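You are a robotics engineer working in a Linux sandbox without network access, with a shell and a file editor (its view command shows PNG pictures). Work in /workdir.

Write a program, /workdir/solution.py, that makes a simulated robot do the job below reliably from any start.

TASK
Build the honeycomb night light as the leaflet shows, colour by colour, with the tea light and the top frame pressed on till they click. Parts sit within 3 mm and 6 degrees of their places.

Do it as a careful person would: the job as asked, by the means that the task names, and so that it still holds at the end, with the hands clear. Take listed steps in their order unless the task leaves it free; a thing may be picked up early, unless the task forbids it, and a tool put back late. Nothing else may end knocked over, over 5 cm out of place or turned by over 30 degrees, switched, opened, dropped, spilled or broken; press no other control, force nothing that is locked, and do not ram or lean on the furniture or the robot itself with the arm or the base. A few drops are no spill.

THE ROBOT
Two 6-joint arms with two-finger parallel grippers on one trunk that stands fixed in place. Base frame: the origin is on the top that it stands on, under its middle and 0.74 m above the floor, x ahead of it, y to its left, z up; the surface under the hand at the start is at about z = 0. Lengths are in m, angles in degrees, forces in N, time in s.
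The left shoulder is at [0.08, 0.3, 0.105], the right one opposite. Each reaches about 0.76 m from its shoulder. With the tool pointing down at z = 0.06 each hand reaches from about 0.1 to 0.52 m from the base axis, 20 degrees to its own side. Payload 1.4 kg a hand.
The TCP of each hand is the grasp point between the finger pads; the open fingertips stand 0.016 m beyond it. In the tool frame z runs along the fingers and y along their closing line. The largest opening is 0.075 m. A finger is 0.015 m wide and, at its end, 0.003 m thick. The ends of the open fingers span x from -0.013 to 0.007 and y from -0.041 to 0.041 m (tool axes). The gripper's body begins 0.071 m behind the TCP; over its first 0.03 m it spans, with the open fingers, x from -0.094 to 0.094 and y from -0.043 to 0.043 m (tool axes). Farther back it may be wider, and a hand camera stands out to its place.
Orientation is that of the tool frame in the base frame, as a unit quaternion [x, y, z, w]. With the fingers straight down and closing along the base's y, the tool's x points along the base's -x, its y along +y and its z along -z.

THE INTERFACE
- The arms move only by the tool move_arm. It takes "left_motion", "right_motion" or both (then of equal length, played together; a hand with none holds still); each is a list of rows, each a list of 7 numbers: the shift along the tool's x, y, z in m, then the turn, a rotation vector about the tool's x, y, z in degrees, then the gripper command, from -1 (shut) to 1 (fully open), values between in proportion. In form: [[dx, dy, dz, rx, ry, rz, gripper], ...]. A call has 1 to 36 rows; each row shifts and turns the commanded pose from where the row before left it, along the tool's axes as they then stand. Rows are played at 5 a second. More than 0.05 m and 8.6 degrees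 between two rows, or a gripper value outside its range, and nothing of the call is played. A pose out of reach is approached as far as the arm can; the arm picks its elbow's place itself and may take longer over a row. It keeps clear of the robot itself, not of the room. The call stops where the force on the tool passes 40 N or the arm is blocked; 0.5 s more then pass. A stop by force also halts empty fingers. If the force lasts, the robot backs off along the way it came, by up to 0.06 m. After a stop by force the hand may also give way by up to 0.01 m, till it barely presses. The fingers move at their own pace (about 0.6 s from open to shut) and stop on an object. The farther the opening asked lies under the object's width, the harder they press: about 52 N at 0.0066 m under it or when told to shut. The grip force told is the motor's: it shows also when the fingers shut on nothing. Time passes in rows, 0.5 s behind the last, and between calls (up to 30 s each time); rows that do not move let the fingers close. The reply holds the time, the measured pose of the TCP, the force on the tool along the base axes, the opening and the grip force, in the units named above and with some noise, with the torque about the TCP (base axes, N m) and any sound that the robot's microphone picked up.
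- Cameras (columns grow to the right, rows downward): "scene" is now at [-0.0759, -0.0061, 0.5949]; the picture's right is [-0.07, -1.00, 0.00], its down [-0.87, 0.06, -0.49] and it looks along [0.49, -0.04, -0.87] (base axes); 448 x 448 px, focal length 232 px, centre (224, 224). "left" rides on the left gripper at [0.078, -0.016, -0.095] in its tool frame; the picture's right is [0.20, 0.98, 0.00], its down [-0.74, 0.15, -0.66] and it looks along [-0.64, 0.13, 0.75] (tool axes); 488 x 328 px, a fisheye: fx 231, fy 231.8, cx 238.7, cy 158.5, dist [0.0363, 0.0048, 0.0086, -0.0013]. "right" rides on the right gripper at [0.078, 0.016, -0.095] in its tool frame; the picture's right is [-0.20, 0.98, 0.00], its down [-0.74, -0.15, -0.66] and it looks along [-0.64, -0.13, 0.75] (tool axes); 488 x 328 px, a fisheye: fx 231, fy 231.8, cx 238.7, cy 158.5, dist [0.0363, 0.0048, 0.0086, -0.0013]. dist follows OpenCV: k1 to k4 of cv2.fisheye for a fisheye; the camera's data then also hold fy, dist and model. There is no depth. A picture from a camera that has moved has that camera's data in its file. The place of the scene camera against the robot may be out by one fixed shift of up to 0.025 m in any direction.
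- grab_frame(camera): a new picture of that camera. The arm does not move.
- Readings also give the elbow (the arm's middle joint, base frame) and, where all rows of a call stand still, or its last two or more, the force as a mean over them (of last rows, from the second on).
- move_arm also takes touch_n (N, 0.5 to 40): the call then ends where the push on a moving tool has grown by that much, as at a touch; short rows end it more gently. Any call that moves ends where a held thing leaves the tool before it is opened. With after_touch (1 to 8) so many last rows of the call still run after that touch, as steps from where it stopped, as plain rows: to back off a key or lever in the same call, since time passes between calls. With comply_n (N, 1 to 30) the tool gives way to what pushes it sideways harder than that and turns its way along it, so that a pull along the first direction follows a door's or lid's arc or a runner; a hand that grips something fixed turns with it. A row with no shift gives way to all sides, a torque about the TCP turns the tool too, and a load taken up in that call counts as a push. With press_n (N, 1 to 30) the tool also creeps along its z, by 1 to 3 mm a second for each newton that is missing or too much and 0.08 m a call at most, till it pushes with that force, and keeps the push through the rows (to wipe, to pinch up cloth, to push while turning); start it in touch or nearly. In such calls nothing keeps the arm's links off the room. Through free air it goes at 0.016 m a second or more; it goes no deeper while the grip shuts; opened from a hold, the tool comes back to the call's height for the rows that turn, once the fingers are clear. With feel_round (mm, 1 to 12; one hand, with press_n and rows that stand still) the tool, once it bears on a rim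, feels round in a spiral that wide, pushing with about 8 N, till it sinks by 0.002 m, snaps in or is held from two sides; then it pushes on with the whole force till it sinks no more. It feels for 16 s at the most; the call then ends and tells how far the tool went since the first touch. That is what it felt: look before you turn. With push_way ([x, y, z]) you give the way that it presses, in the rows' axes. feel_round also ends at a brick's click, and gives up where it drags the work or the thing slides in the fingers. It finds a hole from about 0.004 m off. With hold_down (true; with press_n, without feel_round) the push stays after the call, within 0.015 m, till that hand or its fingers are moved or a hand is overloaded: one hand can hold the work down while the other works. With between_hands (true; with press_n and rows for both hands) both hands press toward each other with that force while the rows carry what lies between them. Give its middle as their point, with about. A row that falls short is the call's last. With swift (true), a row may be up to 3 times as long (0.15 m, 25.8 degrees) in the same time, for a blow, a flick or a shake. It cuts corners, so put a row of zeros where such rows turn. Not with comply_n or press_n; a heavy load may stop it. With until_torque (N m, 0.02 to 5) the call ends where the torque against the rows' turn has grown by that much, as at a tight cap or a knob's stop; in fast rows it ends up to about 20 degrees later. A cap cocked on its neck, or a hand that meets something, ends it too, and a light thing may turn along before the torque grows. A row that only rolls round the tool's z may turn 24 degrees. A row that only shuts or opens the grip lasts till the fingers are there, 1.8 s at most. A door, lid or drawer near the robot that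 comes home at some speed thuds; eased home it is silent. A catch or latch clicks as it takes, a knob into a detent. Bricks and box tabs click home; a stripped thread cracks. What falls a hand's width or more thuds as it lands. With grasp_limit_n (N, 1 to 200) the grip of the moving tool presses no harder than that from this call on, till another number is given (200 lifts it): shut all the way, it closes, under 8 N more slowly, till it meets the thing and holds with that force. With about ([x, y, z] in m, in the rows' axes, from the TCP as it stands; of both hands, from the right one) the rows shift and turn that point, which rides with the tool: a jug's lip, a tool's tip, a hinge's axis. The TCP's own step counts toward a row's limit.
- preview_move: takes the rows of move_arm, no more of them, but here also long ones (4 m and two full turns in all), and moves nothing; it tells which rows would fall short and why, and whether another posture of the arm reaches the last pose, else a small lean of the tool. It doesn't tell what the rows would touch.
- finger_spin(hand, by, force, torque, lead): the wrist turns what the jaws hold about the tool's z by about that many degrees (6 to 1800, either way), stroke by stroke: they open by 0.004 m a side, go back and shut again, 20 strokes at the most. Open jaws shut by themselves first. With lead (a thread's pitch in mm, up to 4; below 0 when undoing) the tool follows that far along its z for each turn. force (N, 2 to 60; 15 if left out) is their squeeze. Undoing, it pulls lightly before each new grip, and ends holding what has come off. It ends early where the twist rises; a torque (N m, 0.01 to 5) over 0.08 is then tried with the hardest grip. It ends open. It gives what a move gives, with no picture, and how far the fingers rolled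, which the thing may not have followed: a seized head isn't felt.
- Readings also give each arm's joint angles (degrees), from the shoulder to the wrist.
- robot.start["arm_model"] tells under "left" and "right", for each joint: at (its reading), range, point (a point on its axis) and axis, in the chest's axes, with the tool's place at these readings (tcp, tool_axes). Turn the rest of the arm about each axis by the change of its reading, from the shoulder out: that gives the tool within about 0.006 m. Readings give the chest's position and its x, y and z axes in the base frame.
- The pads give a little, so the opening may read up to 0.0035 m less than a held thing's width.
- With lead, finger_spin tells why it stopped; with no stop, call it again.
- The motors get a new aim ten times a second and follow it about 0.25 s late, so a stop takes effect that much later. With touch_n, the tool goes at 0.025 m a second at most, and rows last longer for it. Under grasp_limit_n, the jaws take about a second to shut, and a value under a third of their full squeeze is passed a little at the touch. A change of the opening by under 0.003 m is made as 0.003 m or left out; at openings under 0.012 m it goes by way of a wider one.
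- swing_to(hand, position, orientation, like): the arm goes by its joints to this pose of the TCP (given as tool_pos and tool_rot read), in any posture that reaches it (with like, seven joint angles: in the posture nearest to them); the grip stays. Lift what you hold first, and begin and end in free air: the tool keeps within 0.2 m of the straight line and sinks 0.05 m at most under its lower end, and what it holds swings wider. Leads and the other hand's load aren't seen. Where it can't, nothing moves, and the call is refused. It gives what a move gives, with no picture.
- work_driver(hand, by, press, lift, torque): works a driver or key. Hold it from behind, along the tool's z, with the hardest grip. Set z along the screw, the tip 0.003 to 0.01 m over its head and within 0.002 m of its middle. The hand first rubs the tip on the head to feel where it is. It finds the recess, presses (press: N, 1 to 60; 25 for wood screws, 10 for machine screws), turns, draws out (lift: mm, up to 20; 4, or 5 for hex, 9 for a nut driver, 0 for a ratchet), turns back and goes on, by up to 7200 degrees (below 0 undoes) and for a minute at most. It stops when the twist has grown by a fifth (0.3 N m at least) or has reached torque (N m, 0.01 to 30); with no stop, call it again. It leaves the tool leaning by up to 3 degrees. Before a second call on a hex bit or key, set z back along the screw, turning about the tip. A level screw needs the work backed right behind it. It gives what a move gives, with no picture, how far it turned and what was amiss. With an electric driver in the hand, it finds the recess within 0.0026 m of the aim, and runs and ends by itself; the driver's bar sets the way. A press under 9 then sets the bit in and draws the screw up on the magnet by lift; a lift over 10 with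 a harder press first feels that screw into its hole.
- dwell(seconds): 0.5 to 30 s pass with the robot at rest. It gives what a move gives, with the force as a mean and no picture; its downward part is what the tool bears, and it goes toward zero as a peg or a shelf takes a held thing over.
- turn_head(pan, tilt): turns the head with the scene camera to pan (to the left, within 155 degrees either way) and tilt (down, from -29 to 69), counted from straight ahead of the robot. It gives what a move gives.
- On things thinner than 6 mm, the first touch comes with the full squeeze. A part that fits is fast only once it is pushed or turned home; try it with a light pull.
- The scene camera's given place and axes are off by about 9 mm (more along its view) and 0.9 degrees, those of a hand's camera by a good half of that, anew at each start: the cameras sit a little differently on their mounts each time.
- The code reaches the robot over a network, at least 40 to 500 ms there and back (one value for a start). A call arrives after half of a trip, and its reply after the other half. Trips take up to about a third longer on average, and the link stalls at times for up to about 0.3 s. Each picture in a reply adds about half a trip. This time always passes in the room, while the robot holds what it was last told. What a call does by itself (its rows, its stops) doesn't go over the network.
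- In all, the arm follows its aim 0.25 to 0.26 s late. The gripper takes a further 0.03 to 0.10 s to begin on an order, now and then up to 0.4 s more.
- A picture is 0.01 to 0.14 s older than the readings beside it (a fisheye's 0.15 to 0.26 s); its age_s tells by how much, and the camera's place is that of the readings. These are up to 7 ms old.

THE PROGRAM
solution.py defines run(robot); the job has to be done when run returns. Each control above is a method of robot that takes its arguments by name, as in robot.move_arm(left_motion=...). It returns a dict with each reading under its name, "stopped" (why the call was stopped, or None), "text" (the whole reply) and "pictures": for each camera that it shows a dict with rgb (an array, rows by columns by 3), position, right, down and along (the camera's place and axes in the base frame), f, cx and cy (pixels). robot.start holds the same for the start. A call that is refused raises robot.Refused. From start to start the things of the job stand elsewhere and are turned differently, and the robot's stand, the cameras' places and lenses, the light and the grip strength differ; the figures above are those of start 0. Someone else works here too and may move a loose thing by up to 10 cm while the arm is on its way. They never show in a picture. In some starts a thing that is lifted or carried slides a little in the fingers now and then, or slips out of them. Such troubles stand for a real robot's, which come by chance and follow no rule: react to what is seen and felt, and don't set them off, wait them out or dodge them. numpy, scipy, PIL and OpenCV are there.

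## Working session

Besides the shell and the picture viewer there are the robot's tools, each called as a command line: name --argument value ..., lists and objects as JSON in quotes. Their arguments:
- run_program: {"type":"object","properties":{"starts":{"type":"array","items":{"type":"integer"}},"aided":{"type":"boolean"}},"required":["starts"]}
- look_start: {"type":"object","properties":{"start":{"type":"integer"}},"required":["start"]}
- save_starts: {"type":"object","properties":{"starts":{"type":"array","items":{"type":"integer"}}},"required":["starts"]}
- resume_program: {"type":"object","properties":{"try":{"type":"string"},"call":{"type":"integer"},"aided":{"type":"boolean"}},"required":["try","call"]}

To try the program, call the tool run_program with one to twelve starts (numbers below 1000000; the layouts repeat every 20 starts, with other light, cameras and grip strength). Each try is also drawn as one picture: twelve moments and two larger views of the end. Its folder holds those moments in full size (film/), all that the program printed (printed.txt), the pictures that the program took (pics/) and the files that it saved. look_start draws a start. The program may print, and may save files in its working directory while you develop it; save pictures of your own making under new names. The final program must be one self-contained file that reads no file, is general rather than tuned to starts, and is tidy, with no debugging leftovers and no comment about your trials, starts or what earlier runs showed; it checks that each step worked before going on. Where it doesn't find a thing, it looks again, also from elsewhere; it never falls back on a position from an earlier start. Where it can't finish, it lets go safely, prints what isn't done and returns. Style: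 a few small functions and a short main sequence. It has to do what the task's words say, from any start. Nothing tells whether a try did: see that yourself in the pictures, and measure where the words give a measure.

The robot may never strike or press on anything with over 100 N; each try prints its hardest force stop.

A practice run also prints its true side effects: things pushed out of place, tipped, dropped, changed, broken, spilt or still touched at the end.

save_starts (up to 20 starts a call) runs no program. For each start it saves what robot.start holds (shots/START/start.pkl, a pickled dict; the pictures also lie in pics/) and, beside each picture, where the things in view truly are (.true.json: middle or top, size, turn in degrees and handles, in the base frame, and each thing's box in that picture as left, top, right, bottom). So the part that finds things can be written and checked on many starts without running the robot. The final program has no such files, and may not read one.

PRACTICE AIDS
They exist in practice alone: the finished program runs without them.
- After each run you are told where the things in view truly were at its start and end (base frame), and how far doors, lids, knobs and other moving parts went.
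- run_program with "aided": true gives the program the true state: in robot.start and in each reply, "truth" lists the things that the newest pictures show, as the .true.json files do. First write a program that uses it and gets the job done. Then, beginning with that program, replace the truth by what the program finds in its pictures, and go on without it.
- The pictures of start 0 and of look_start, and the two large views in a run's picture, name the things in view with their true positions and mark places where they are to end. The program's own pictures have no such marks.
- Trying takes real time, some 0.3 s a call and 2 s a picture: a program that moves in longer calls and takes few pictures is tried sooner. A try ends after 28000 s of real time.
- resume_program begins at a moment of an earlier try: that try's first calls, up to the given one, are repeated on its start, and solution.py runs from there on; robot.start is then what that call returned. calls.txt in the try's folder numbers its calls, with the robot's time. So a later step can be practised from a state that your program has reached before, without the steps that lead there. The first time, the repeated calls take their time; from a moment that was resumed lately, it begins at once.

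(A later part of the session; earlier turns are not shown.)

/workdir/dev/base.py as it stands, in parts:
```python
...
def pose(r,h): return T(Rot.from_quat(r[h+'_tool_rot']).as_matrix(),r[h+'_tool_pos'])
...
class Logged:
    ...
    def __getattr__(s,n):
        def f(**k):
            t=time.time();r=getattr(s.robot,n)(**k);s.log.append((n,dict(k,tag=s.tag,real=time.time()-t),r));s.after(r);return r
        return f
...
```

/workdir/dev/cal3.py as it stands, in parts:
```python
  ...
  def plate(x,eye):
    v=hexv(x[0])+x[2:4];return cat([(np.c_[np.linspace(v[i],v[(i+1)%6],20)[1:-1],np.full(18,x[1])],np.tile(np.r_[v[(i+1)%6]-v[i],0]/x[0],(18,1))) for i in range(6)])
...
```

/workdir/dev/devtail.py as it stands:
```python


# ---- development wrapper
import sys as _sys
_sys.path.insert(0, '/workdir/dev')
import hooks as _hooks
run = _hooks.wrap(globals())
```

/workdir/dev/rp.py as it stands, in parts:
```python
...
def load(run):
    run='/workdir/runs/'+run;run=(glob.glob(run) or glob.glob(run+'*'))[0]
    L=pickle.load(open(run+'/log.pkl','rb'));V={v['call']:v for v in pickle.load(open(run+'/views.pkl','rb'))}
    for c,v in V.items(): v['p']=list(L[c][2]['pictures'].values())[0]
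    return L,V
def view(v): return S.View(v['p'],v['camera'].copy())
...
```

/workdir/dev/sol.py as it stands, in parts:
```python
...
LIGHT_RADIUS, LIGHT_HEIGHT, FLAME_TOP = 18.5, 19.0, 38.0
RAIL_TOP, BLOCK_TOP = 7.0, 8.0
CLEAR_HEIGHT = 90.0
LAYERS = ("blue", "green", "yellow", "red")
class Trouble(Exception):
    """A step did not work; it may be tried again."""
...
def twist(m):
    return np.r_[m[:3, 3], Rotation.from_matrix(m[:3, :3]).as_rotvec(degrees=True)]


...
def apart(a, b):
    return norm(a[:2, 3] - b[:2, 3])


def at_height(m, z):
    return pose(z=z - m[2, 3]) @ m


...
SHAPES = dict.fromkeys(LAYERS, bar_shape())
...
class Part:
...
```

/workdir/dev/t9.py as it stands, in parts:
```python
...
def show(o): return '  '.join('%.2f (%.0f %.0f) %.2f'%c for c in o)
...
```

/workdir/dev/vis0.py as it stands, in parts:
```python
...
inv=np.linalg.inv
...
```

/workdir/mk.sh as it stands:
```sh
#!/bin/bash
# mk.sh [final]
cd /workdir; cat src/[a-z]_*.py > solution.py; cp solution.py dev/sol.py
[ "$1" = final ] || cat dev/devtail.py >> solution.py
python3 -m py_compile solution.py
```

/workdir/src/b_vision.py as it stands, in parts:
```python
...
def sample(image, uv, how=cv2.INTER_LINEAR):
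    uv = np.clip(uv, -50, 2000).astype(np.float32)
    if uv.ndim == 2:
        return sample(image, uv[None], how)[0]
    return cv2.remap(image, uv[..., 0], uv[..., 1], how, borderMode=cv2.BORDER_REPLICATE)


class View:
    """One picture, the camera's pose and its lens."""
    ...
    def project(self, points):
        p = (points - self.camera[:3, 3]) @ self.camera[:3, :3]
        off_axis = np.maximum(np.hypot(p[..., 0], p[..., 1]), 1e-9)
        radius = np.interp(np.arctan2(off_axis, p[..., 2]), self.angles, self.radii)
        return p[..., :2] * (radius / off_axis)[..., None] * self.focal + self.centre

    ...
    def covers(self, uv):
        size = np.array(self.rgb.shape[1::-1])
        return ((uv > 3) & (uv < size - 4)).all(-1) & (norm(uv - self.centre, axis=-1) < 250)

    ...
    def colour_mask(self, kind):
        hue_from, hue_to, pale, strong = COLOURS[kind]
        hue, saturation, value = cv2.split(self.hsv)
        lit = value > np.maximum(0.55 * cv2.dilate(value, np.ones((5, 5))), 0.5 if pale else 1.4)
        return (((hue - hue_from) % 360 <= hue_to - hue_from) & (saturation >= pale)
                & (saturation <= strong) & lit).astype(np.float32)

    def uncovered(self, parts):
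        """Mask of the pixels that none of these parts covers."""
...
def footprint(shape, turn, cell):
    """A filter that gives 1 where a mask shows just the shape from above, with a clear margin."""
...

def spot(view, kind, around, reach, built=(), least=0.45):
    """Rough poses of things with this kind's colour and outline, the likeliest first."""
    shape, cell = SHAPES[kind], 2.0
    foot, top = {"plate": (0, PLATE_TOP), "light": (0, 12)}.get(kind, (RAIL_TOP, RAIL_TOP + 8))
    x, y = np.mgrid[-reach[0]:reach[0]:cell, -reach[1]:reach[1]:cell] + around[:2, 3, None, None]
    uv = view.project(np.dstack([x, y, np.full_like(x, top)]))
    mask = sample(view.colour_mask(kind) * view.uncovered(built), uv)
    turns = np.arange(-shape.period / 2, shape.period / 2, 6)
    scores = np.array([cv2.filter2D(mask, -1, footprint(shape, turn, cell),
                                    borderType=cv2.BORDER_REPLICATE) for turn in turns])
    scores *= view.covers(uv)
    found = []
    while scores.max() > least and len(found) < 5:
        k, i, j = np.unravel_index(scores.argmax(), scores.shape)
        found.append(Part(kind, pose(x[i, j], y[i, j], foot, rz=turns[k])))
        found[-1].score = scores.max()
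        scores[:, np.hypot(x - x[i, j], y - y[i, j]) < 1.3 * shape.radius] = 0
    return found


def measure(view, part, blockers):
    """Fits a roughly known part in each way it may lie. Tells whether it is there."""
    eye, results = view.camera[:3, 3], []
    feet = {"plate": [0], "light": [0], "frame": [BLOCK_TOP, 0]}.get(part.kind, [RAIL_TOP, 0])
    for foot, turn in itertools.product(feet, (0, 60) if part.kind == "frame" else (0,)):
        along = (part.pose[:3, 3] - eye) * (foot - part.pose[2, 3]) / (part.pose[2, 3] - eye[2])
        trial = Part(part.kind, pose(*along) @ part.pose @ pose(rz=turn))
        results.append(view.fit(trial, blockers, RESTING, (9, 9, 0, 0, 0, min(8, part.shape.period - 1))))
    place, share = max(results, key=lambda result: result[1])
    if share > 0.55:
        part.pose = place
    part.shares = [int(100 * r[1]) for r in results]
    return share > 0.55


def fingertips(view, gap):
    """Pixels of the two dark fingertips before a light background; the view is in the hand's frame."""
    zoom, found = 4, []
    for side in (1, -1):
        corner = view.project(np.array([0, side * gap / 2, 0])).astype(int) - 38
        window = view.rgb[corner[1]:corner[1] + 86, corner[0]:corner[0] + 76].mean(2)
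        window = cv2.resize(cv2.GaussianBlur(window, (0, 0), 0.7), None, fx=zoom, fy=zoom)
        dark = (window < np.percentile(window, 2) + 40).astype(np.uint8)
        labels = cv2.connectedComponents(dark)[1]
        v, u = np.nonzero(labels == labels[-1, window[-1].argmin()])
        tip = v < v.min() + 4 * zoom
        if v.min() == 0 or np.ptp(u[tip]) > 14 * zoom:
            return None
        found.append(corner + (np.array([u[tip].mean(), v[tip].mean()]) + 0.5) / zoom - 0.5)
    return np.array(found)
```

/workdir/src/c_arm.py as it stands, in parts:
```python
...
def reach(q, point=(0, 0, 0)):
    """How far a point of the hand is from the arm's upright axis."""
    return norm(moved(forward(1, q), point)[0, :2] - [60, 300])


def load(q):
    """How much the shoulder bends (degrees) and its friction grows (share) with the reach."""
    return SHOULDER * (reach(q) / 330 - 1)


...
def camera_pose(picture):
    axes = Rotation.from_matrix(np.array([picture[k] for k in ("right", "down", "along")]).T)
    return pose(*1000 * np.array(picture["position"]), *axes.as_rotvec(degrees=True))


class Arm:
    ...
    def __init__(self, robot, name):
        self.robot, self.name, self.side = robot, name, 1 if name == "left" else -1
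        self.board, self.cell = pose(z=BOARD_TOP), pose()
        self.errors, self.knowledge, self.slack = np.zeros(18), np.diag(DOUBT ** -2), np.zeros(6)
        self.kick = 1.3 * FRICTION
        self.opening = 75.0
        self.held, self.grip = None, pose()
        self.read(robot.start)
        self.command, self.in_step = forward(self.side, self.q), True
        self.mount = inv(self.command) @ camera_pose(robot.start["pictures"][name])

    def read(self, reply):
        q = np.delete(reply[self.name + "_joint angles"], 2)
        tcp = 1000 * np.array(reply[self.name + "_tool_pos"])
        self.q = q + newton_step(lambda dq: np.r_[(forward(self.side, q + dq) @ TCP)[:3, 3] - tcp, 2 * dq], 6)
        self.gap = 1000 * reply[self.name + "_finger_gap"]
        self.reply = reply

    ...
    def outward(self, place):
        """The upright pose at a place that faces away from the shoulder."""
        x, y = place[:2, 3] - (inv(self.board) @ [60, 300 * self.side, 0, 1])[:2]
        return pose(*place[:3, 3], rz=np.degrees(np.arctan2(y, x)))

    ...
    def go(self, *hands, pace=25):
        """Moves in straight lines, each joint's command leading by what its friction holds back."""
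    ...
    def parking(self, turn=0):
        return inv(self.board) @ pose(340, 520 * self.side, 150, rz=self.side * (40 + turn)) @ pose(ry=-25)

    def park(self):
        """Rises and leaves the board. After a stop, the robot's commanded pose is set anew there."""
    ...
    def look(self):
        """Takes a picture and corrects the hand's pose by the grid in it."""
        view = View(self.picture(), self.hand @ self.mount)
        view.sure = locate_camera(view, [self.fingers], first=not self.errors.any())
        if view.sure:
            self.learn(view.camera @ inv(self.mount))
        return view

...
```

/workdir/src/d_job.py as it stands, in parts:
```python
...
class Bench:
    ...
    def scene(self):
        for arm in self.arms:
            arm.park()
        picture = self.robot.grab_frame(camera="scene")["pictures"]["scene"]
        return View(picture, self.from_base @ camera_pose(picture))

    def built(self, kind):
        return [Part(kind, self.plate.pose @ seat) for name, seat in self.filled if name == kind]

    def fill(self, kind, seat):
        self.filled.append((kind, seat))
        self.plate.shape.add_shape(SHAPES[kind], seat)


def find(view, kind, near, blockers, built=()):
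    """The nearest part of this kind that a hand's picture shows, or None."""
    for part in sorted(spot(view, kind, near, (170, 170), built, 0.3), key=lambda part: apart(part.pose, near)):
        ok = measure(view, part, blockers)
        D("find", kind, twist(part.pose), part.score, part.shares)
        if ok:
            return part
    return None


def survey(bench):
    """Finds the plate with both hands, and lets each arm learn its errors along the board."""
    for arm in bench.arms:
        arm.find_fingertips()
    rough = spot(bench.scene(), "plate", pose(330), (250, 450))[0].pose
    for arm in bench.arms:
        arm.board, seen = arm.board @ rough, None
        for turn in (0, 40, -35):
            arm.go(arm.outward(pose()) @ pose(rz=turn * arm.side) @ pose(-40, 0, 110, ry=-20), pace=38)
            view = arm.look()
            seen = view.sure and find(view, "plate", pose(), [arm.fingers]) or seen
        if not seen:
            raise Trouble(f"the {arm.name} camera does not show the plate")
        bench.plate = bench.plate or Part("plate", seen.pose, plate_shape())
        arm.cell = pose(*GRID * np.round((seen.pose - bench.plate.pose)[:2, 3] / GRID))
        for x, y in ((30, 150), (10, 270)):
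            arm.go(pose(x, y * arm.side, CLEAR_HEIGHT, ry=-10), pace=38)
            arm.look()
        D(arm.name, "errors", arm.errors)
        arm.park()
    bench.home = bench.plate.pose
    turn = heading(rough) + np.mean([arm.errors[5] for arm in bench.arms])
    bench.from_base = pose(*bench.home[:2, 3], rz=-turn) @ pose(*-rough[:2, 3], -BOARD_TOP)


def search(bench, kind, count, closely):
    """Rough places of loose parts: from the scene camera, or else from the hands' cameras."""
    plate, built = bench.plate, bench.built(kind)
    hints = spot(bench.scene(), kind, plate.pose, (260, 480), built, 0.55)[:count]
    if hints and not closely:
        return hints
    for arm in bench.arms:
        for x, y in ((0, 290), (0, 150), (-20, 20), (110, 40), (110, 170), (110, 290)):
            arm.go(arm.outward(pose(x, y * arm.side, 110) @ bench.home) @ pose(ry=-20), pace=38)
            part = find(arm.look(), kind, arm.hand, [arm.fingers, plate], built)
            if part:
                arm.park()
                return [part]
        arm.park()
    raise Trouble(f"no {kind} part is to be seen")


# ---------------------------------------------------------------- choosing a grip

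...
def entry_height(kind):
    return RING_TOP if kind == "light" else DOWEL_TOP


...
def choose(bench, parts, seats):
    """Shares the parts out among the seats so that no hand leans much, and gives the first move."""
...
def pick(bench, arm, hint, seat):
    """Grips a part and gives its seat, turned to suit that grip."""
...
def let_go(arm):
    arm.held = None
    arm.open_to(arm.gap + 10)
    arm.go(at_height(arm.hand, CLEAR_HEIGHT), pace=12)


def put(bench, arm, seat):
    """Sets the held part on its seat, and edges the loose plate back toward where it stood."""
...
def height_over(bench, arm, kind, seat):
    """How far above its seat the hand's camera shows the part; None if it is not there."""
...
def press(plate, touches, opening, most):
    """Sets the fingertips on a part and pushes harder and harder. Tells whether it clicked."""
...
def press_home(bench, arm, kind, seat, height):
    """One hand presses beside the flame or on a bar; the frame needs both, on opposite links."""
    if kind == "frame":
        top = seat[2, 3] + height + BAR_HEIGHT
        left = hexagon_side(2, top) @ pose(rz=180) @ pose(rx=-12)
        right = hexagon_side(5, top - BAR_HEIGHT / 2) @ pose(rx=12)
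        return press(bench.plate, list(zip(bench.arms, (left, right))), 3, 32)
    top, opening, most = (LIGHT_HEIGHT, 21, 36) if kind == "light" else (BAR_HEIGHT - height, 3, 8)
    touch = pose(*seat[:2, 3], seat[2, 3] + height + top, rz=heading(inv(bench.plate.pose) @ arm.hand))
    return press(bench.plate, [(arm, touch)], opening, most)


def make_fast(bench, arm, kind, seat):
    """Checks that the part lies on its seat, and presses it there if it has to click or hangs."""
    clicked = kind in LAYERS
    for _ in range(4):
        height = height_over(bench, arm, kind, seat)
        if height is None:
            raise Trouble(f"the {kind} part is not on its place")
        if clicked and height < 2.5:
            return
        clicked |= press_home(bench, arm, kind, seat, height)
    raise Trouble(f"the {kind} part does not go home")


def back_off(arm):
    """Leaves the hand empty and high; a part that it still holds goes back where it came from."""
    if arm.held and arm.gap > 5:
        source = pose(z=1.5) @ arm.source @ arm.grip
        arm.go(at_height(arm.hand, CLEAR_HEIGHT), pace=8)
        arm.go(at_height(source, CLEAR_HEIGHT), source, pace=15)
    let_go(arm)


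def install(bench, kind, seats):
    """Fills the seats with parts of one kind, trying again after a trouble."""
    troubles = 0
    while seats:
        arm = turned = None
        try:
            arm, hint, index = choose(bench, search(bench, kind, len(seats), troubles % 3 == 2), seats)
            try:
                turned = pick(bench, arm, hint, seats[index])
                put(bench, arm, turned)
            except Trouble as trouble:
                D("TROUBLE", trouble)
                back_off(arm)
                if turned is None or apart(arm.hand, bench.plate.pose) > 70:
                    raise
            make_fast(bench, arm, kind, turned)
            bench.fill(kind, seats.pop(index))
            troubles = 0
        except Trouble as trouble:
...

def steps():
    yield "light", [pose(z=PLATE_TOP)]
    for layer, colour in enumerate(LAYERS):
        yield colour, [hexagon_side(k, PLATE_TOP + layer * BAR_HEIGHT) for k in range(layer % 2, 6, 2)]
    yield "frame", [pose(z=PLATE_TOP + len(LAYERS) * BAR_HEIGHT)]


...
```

```bash
cd /workdir && python3 - <<'E'
import re
def sub(f,a,b):
    s=open(f).read();assert s.count(a)==1,(f,a,s.count(a));open(f,'w').write(s.replace(a,b))
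def between(f,a,b,new):
    s=open(f).read();i=s.index(a);j=s.index(b,i);open(f,'w').write(s[:i]+new+s[j:])
open('dev/ed.py','w').write('''def sub(f,a,b):
    s=open(f).read();assert s.count(a)==1,(f,a,s.count(a));open(f,'w').write(s.replace(a,b))
def between(f,a,b,new):
    s=open(f).read();i=s.index(a);j=s.index(b,i) if b else len(s);open(f,'w').write(s[:i]+new+s[j:])
A,B,C,J=['/workdir/src/'+n+'.py' for n in ('a_geometry','b_vision','c_arm','d_job')]
''')
sub('dev/base.py',"s.log.append((n,dict(k,tag=s.tag,real=time.time()-t),r))","s.log.append((n,dict(k,tag=s.tag,real=time.time()-t),dict(r,pictures={c:dict(p,rgb=None) for c,p in (r.get('pictures') or {}).items()})))")
open('dev/logs.py','w').write('''import pickle,glob,cv2
class Pic(dict):
    def __getitem__(s,k): return cv2.imread(dict.__getitem__(s,'file'))[...,::-1].copy() if k=='rgb' else dict.__getitem__(s,k)
def loadlog(run):
    L=pickle.load(open(run+'/log.pkl','rb'))
    F=iter(sorted((f for f in glob.glob(run+'/pics/*.png') if '/000_' not in f),key=lambda f:int(f.split('/')[-1].split('_')[0])))
    for n,k,r in L[1:]:
        for c,p in list((r.get('pictures') or {}).items()):
            if p['rgb'] is None:
                f=next(F);assert c in f;r['pictures'][c]=Pic(p,file=f)
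    return L
''')
sub('dev/rp.py',"pickle.load(open(run+'/log.pkl','rb'))","__import__('logs').loadlog(run)")
sub('dev/show.py',"pickle.load(open(run+'/log.pkl','rb'))","__import__('logs').loadlog(run)")
B='src/b_vision.py';J='src/d_job.py'
between(B,'def spot(','def measure(','''def flames(view, above):
    """Scores places by how well they show an orange dot on a pale disc."""
    hue, saturation, _ = cv2.split(view.hsv)
    ring = (abs(np.hypot(*np.mgrid[-7:8, -7:8]) - 6) < 1).astype(np.uint8)
    dot = cv2.blur(sample(saturation * np.cos(np.radians(hue - 30)) ** 3, above(27)), (3, 3))
    disc = cv2.filter2D(sample(view.colour_mask("light"), above(LIGHT_HEIGHT)), -1, ring / ring.sum())
    return 5 * (dot - cv2.dilate(sample(saturation, above(27)), ring)) * (disc > 0.6)


def spot(view, kind, around, reach, built=()):
    """Scores and rough poses of things with this kind's colour and outline, the best first."""
    def above(z):
        return view.project(np.dstack([x, y, np.full_like(x, z)]))

    shape, cell = SHAPES[kind], 2.0
    x, y = np.mgrid[-reach[0]:reach[0]:cell, -reach[1]:reach[1]:cell] + around[:2, 3, None, None]
    foot = 0 if kind in ("plate", "light") else RAIL_TOP
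    uv, turns = above(foot + 8), np.arange(-shape.period / 2, shape.period / 2, 6)
    free = sample(view.uncovered(built), uv)
    if kind == "light":
        scores = flames(view, above)[None] * free
    else:
        mask = sample(view.colour_mask(kind), uv) * free
        scores = np.array([cv2.filter2D(mask, -1, footprint(shape, turn, cell),
                                        borderType=cv2.BORDER_REPLICATE) for turn in turns])
    scores *= view.covers(uv)
    found = []
    while scores.max() > 0.25 and len(found) < 5:
        k, i, j = np.unravel_index(scores.argmax(), scores.shape)
        found.append((scores.max(), Part(kind, pose(x[i, j], y[i, j], foot, rz=turns[k]))))
        scores[:, np.hypot(x - x[i, j], y - y[i, j]) < 1.3 * shape.radius] = 0
    return found


''')
between(B,'    if share > 0.55:','def fingertips','''    D("measure", part.kind, twist(place), [int(100 * r[1]) for r in results])
    if share > 0.55:
        part.pose = place
    return share > 0.55


''')
between(J,'def find(','def survey(','''def find(view, kind, near, blockers, built=()):
    """The nearest part of this kind that a hand's picture shows, or None."""
    spots = sorted(spot(view, kind, near, (170, 170), built), key=lambda found: apart(found[1].pose, near))
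    D("spots", kind, [(round(float(score), 2), round(apart(part.pose, near))) for score, part in spots])
    return next((part for _, part in spots if measure(view, part, blockers)), None)


''')
sub(J,'''(250, 450))[0].pose''','''(250, 450))[0][1].pose''')
sub(J,'''        return [Part(kind, self.plate.pose @ seat) for name, seat in self.filled if name == kind]''','''        """What is not to be taken for a loose part of this kind."""
        if kind == "light":
            return [self.plate]
        return [Part(kind, self.plate.pose @ seat) for name, seat in self.filled if name == kind]''')
between(J,'    hints = spot(bench.scene()','# ---------------------------------------------------------------- choosing','''    spots = spot(bench.scene(), kind, bench.home, (230, 480), built)
    D("scene", kind, [(round(float(score), 2), part.pose[:2, 3].round().tolist()) for score, part in spots])
    if spots and spots[0][0] > 0.55 and not closely:
        return [part for score, part in spots[:count] if score > 0.55]
    sweep = [bench.home @ pose(x, y) for y in (320, 180, 40, -40, -180, -320) for x in (-100, 40)]
    for place in [part.pose for _, part in spots[:2]] + sweep:
        arm, other = sorted(bench.arms, key=lambda arm: apart(arm.parking(), place))
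        other.park()
        arm.go(arm.outward(at_height(place, CLEAR_HEIGHT + 10)), pace=38)
        part = find(arm.look(), kind, place, [arm.fingers, plate], built)
        if part:
            arm.park()
            return [part]
    raise Trouble(f"no {kind} part is to be seen")


''')
between(J,'def make_fast(','def steps(','''def make_fast(bench, arm, kind, seat):
    """Tells whether the part lies on its seat; presses it there if it has to click or hangs."""
    clicked = kind in LAYERS
    if apart(arm.hand, bench.plate.pose) > 70:
        arm.go(arm.outward(at_height(bench.plate.pose @ seat, CLEAR_HEIGHT)), pace=38)
    for _ in range(4):
        height = height_over(bench, arm, kind, seat)
        if height is None or clicked and height < 2.5:
            return height is not None
        clicked |= press_home(bench, arm, kind, seat, height)
    raise Trouble(f"the {kind} part does not go home")


def back_off(bench, arm):
    """Leaves the hand empty and clear. A held part that is not yet started goes back where it was."""
    if arm.held and arm.gap > 5:
        place = arm.hand @ inv(arm.grip)
        if apart(place, bench.plate.pose) > 55 or place[2, 3] > entry_height(arm.held.kind) - 3:
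            source = pose(z=1.5) @ arm.source @ arm.grip
            arm.go(at_height(arm.hand, CLEAR_HEIGHT), at_height(source, CLEAR_HEIGHT), source, pace=12)
    let_go(arm)
    arm.park()


def install(bench, kind, seats):
    """Fills the seats with parts of one kind, trying again after a trouble."""
    troubles, arm, turned = 0, bench.arms[0], None
    while seats:
        try:
            if turned is None:
                arm, hint, index = choose(bench, search(bench, kind, len(seats), troubles % 3 == 2), seats)
                turned = pick(bench, arm, hint, seats[index])
                put(bench, arm, turned)
            done, turned = make_fast(bench, arm, kind, turned), None
            if not done:
                raise Trouble(f"the {kind} part is not on its place")
            bench.fill(kind, seats.pop(index))
            troubles = 0
        except Trouble as trouble:
            D("TROUBLE", trouble)
            back_off(bench, arm)
            troubles += 1
            if troubles > 9:
                raise


''')
sub(J,'''        return press(bench.plate, list(zip(bench.arms, (left, right))), 3, 32)''','''        arm.park()
        return press(bench.plate, list(zip(bench.arms, (left, right))), 3, 32)''')
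sub('src/c_arm.py','self.held, self.grip = None, pose()','self.held, self.grip, self.source = None, pose(), pose()')
E
./mk.sh && cat > dev/t4.py <<'E'
from rp import *
import json
for n in range(20):
    st=pickle.load(open(f'shots/{n}/start.pkl','rb'));p=st['pictures']['scene'];v=S.View(p,S.pose(z=-19)@S.camera_pose(p))
    pl=S.spot(v,'plate',S.pose(330),(250,450));s='%d pl %s'%(n,['%.2f'%c[0] for c in pl]);pl=pl[0][1]
    T=json.load(open(f'shots/{n}/pics/000_scene.true.json'))['things']
    sh=np.array(T[0]['centre'][:2])*1000-pl.pose[:2,3]
    for k in ('light','frame',*S.LAYERS):
        s+=' '+k[0]+':'+','.join('%.0f/%.0f'%(100*sc,min([norm(np.array(t['centre'][:2])*1000-c.pose[:2,3]-sh) for t in T if k in t['name']]+[999])) for sc,c in S.spot(v,k,pl.pose,(230,460),[pl]*(k=='light')))
    print(s)
E
python3 dev/t4.py
```

```text
0 pl ['0.79', '0.26'] l:106/15 f:85/14 b:97/8,97/7,95/13 g:98/10,97/10,95/5 y:95/10,94/7,94/12,26/54,25/47 r:99/8,97/6,95/11
1 pl ['0.82', '0.41', '0.37', '0.26'] l:34/3 f:89/8 b:96/5,96/4,96/3 g:97/5,97/4,96/2 y:96/5,95/4,93/6 r:98/2,96/5,95/3
2 pl ['0.88', '0.29', '0.28'] l:89/7 f: b:98/2,97/6,96/5,25/52 g:98/2,97/4,86/5 y:96/7,95/4,93/4,31/180 r:97/4,97/5,97/1
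3 pl ['0.72', '0.35', '0.26'] l:43/12 f:89/8 b:98/6,96/2,96/10 g:98/7,97/8,97/6 y:97/9,95/4,95/8,25/46 r:98/5,95/4,93/10
4 pl ['0.78', '0.29', '0.25'] l:44/15 f:81/13 b:97/7,97/9,96/11 g:98/11,97/7,96/10,26/44 y:95/9,94/9,91/12,26/53,25/46 r:98/8,96/6,95/9,25/53,25/45
5 pl ['0.80', '0.30'] l:99/14 f:87/8 b:97/5,96/5,93/15,25/43 g:97/9,96/9,94/4 y:95/8,93/12,93/6,26/47 r:97/7,95/5,90/10,26/55
6 pl ['0.74', '0.31'] l: f:92/10 b:95/3,95/5,92/7 g:97/5,97/8,95/2 y:95/4,95/7,93/7 r:96/4,95/7,94/7
7 pl ['0.81', '0.33', '0.32', '0.26'] l:54/9 f:89/11 b:97/6,96/6,95/6 g:97/7,97/7,96/4 y:96/6,95/7,93/8 r:98/5,97/5,96/6
8 pl ['0.82', '0.34', '0.33', '0.26'] l:35/4 f:90/7 b:96/2,96/4,95/4 g:96/4,96/1,96/3 y:96/6,95/4,94/4 r:97/1,94/3,91/4
9 pl ['0.85', '0.29'] l:101/7 f:90/0 b:97/7,96/4,96/1 g:98/5,97/2,95/2 y:96/4,96/4,93/0 r:97/2,96/3,95/4,25/49
10 pl ['0.87'] l:37/9 f:92/7 b:97/4,94/5,94/9 g:97/6,97/3,94/6 y:96/6,94/5,93/7 r:99/3,97/6,93/6
11 pl ['0.74', '0.40', '0.29'] l:52/14 f:88/13 b:95/8,95/6,90/14 g:97/8,95/6,95/9 y:95/11,92/9,92/9 r:94/6,93/5,86/12
12 pl ['0.81', '0.31'] l:63/7 f:94/8 b:98/6,98/5,96/5 g:98/6,97/7,97/3 y:97/7,96/5,96/8 r:98/5,98/5,95/5
13 pl ['0.82', '0.43', '0.27'] l:42/16 f:84/15 b:94/10,94/7,89/14 g:96/10,94/10,92/6 y:94/12,91/10,90/9 r:96/7,94/6,86/14,25/43
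14 pl ['0.77', '0.26', '0.26'] l:52/19 f:83/16 b:98/10,96/8,93/15 g:98/12,96/12,95/6 y:95/10,95/10,94/14 r:99/8,97/13,97/8
15 pl ['0.83', '0.43'] l:50/5 f:93/6 b:97/3,97/3,96/6 g:97/5,97/4,97/5 y:98/4,98/5,97/4 r:97/1,97/5,96/6
16 pl ['0.74', '0.37', '0.28', '0.27'] l:49/6 f:91/5 b:98/4,97/4,97/6 g:99/4,98/3,98/6 y:96/4,94/3,89/4,45/198 r:97/2,96/4,92/5
17 pl ['0.76', '0.36'] l:33/7 f:90/6 b:97/4,92/3,92/6 g:94/4,94/5,93/4 y:95/4,94/6,91/6,26/44 r:96/4,95/5,89/5
18 pl ['0.78', '0.26'] l:61/13 f:89/7 b:99/4,98/6,98/10 g:99/9,98/5,96/4 y:98/10,95/6,89/3,46/207 r:99/4,98/4,96/8
19 pl ['0.84', '0.34', '0.29', '0.28'] l:63/9 f:92/6 b:97/3,97/4,96/8 g:97/6,97/6,95/4 y:97/7,97/5,96/3 r:98/3,97/4,95/6
```

```bash
cd /workdir && PYTHONPATH=dev python3 - <<'E'
from ed import *
between(B,'    if kind == "light":\n        scores = flames','    scores *= view.covers','''    mask = sample(view.colour_mask(kind), uv) * free
    scores = np.array([cv2.filter2D(mask, -1, footprint(shape, turn, cell),
                                    borderType=cv2.BORDER_REPLICATE) for turn in turns])
    if kind == "light":
        scores = scores.clip(0) / 2 + flames(view, above) * free
''')
E
./mk.sh; python3 dev/t4.py | cut -d']' -f2 | cut -d' ' -f2 | tr '\n' ' '; (while true; do free -m | sed -n 2p >> /tmp/mem.txt; uptime >> /tmp/mem.txt; sleep 120; done) >/dev/null 2>&1 &
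```

```text
l:139/15 l:52/6 l:131/7 l:65/12 l:75/15 l:131/14 l:49/7 l:82/9 l:72/4 l:134/7 l:72/10 l:81/14 l:89/7 l:70/16 l:86/19 l:73/5 l:77/6 l:59/7 l:80/13 l:99/9 
```

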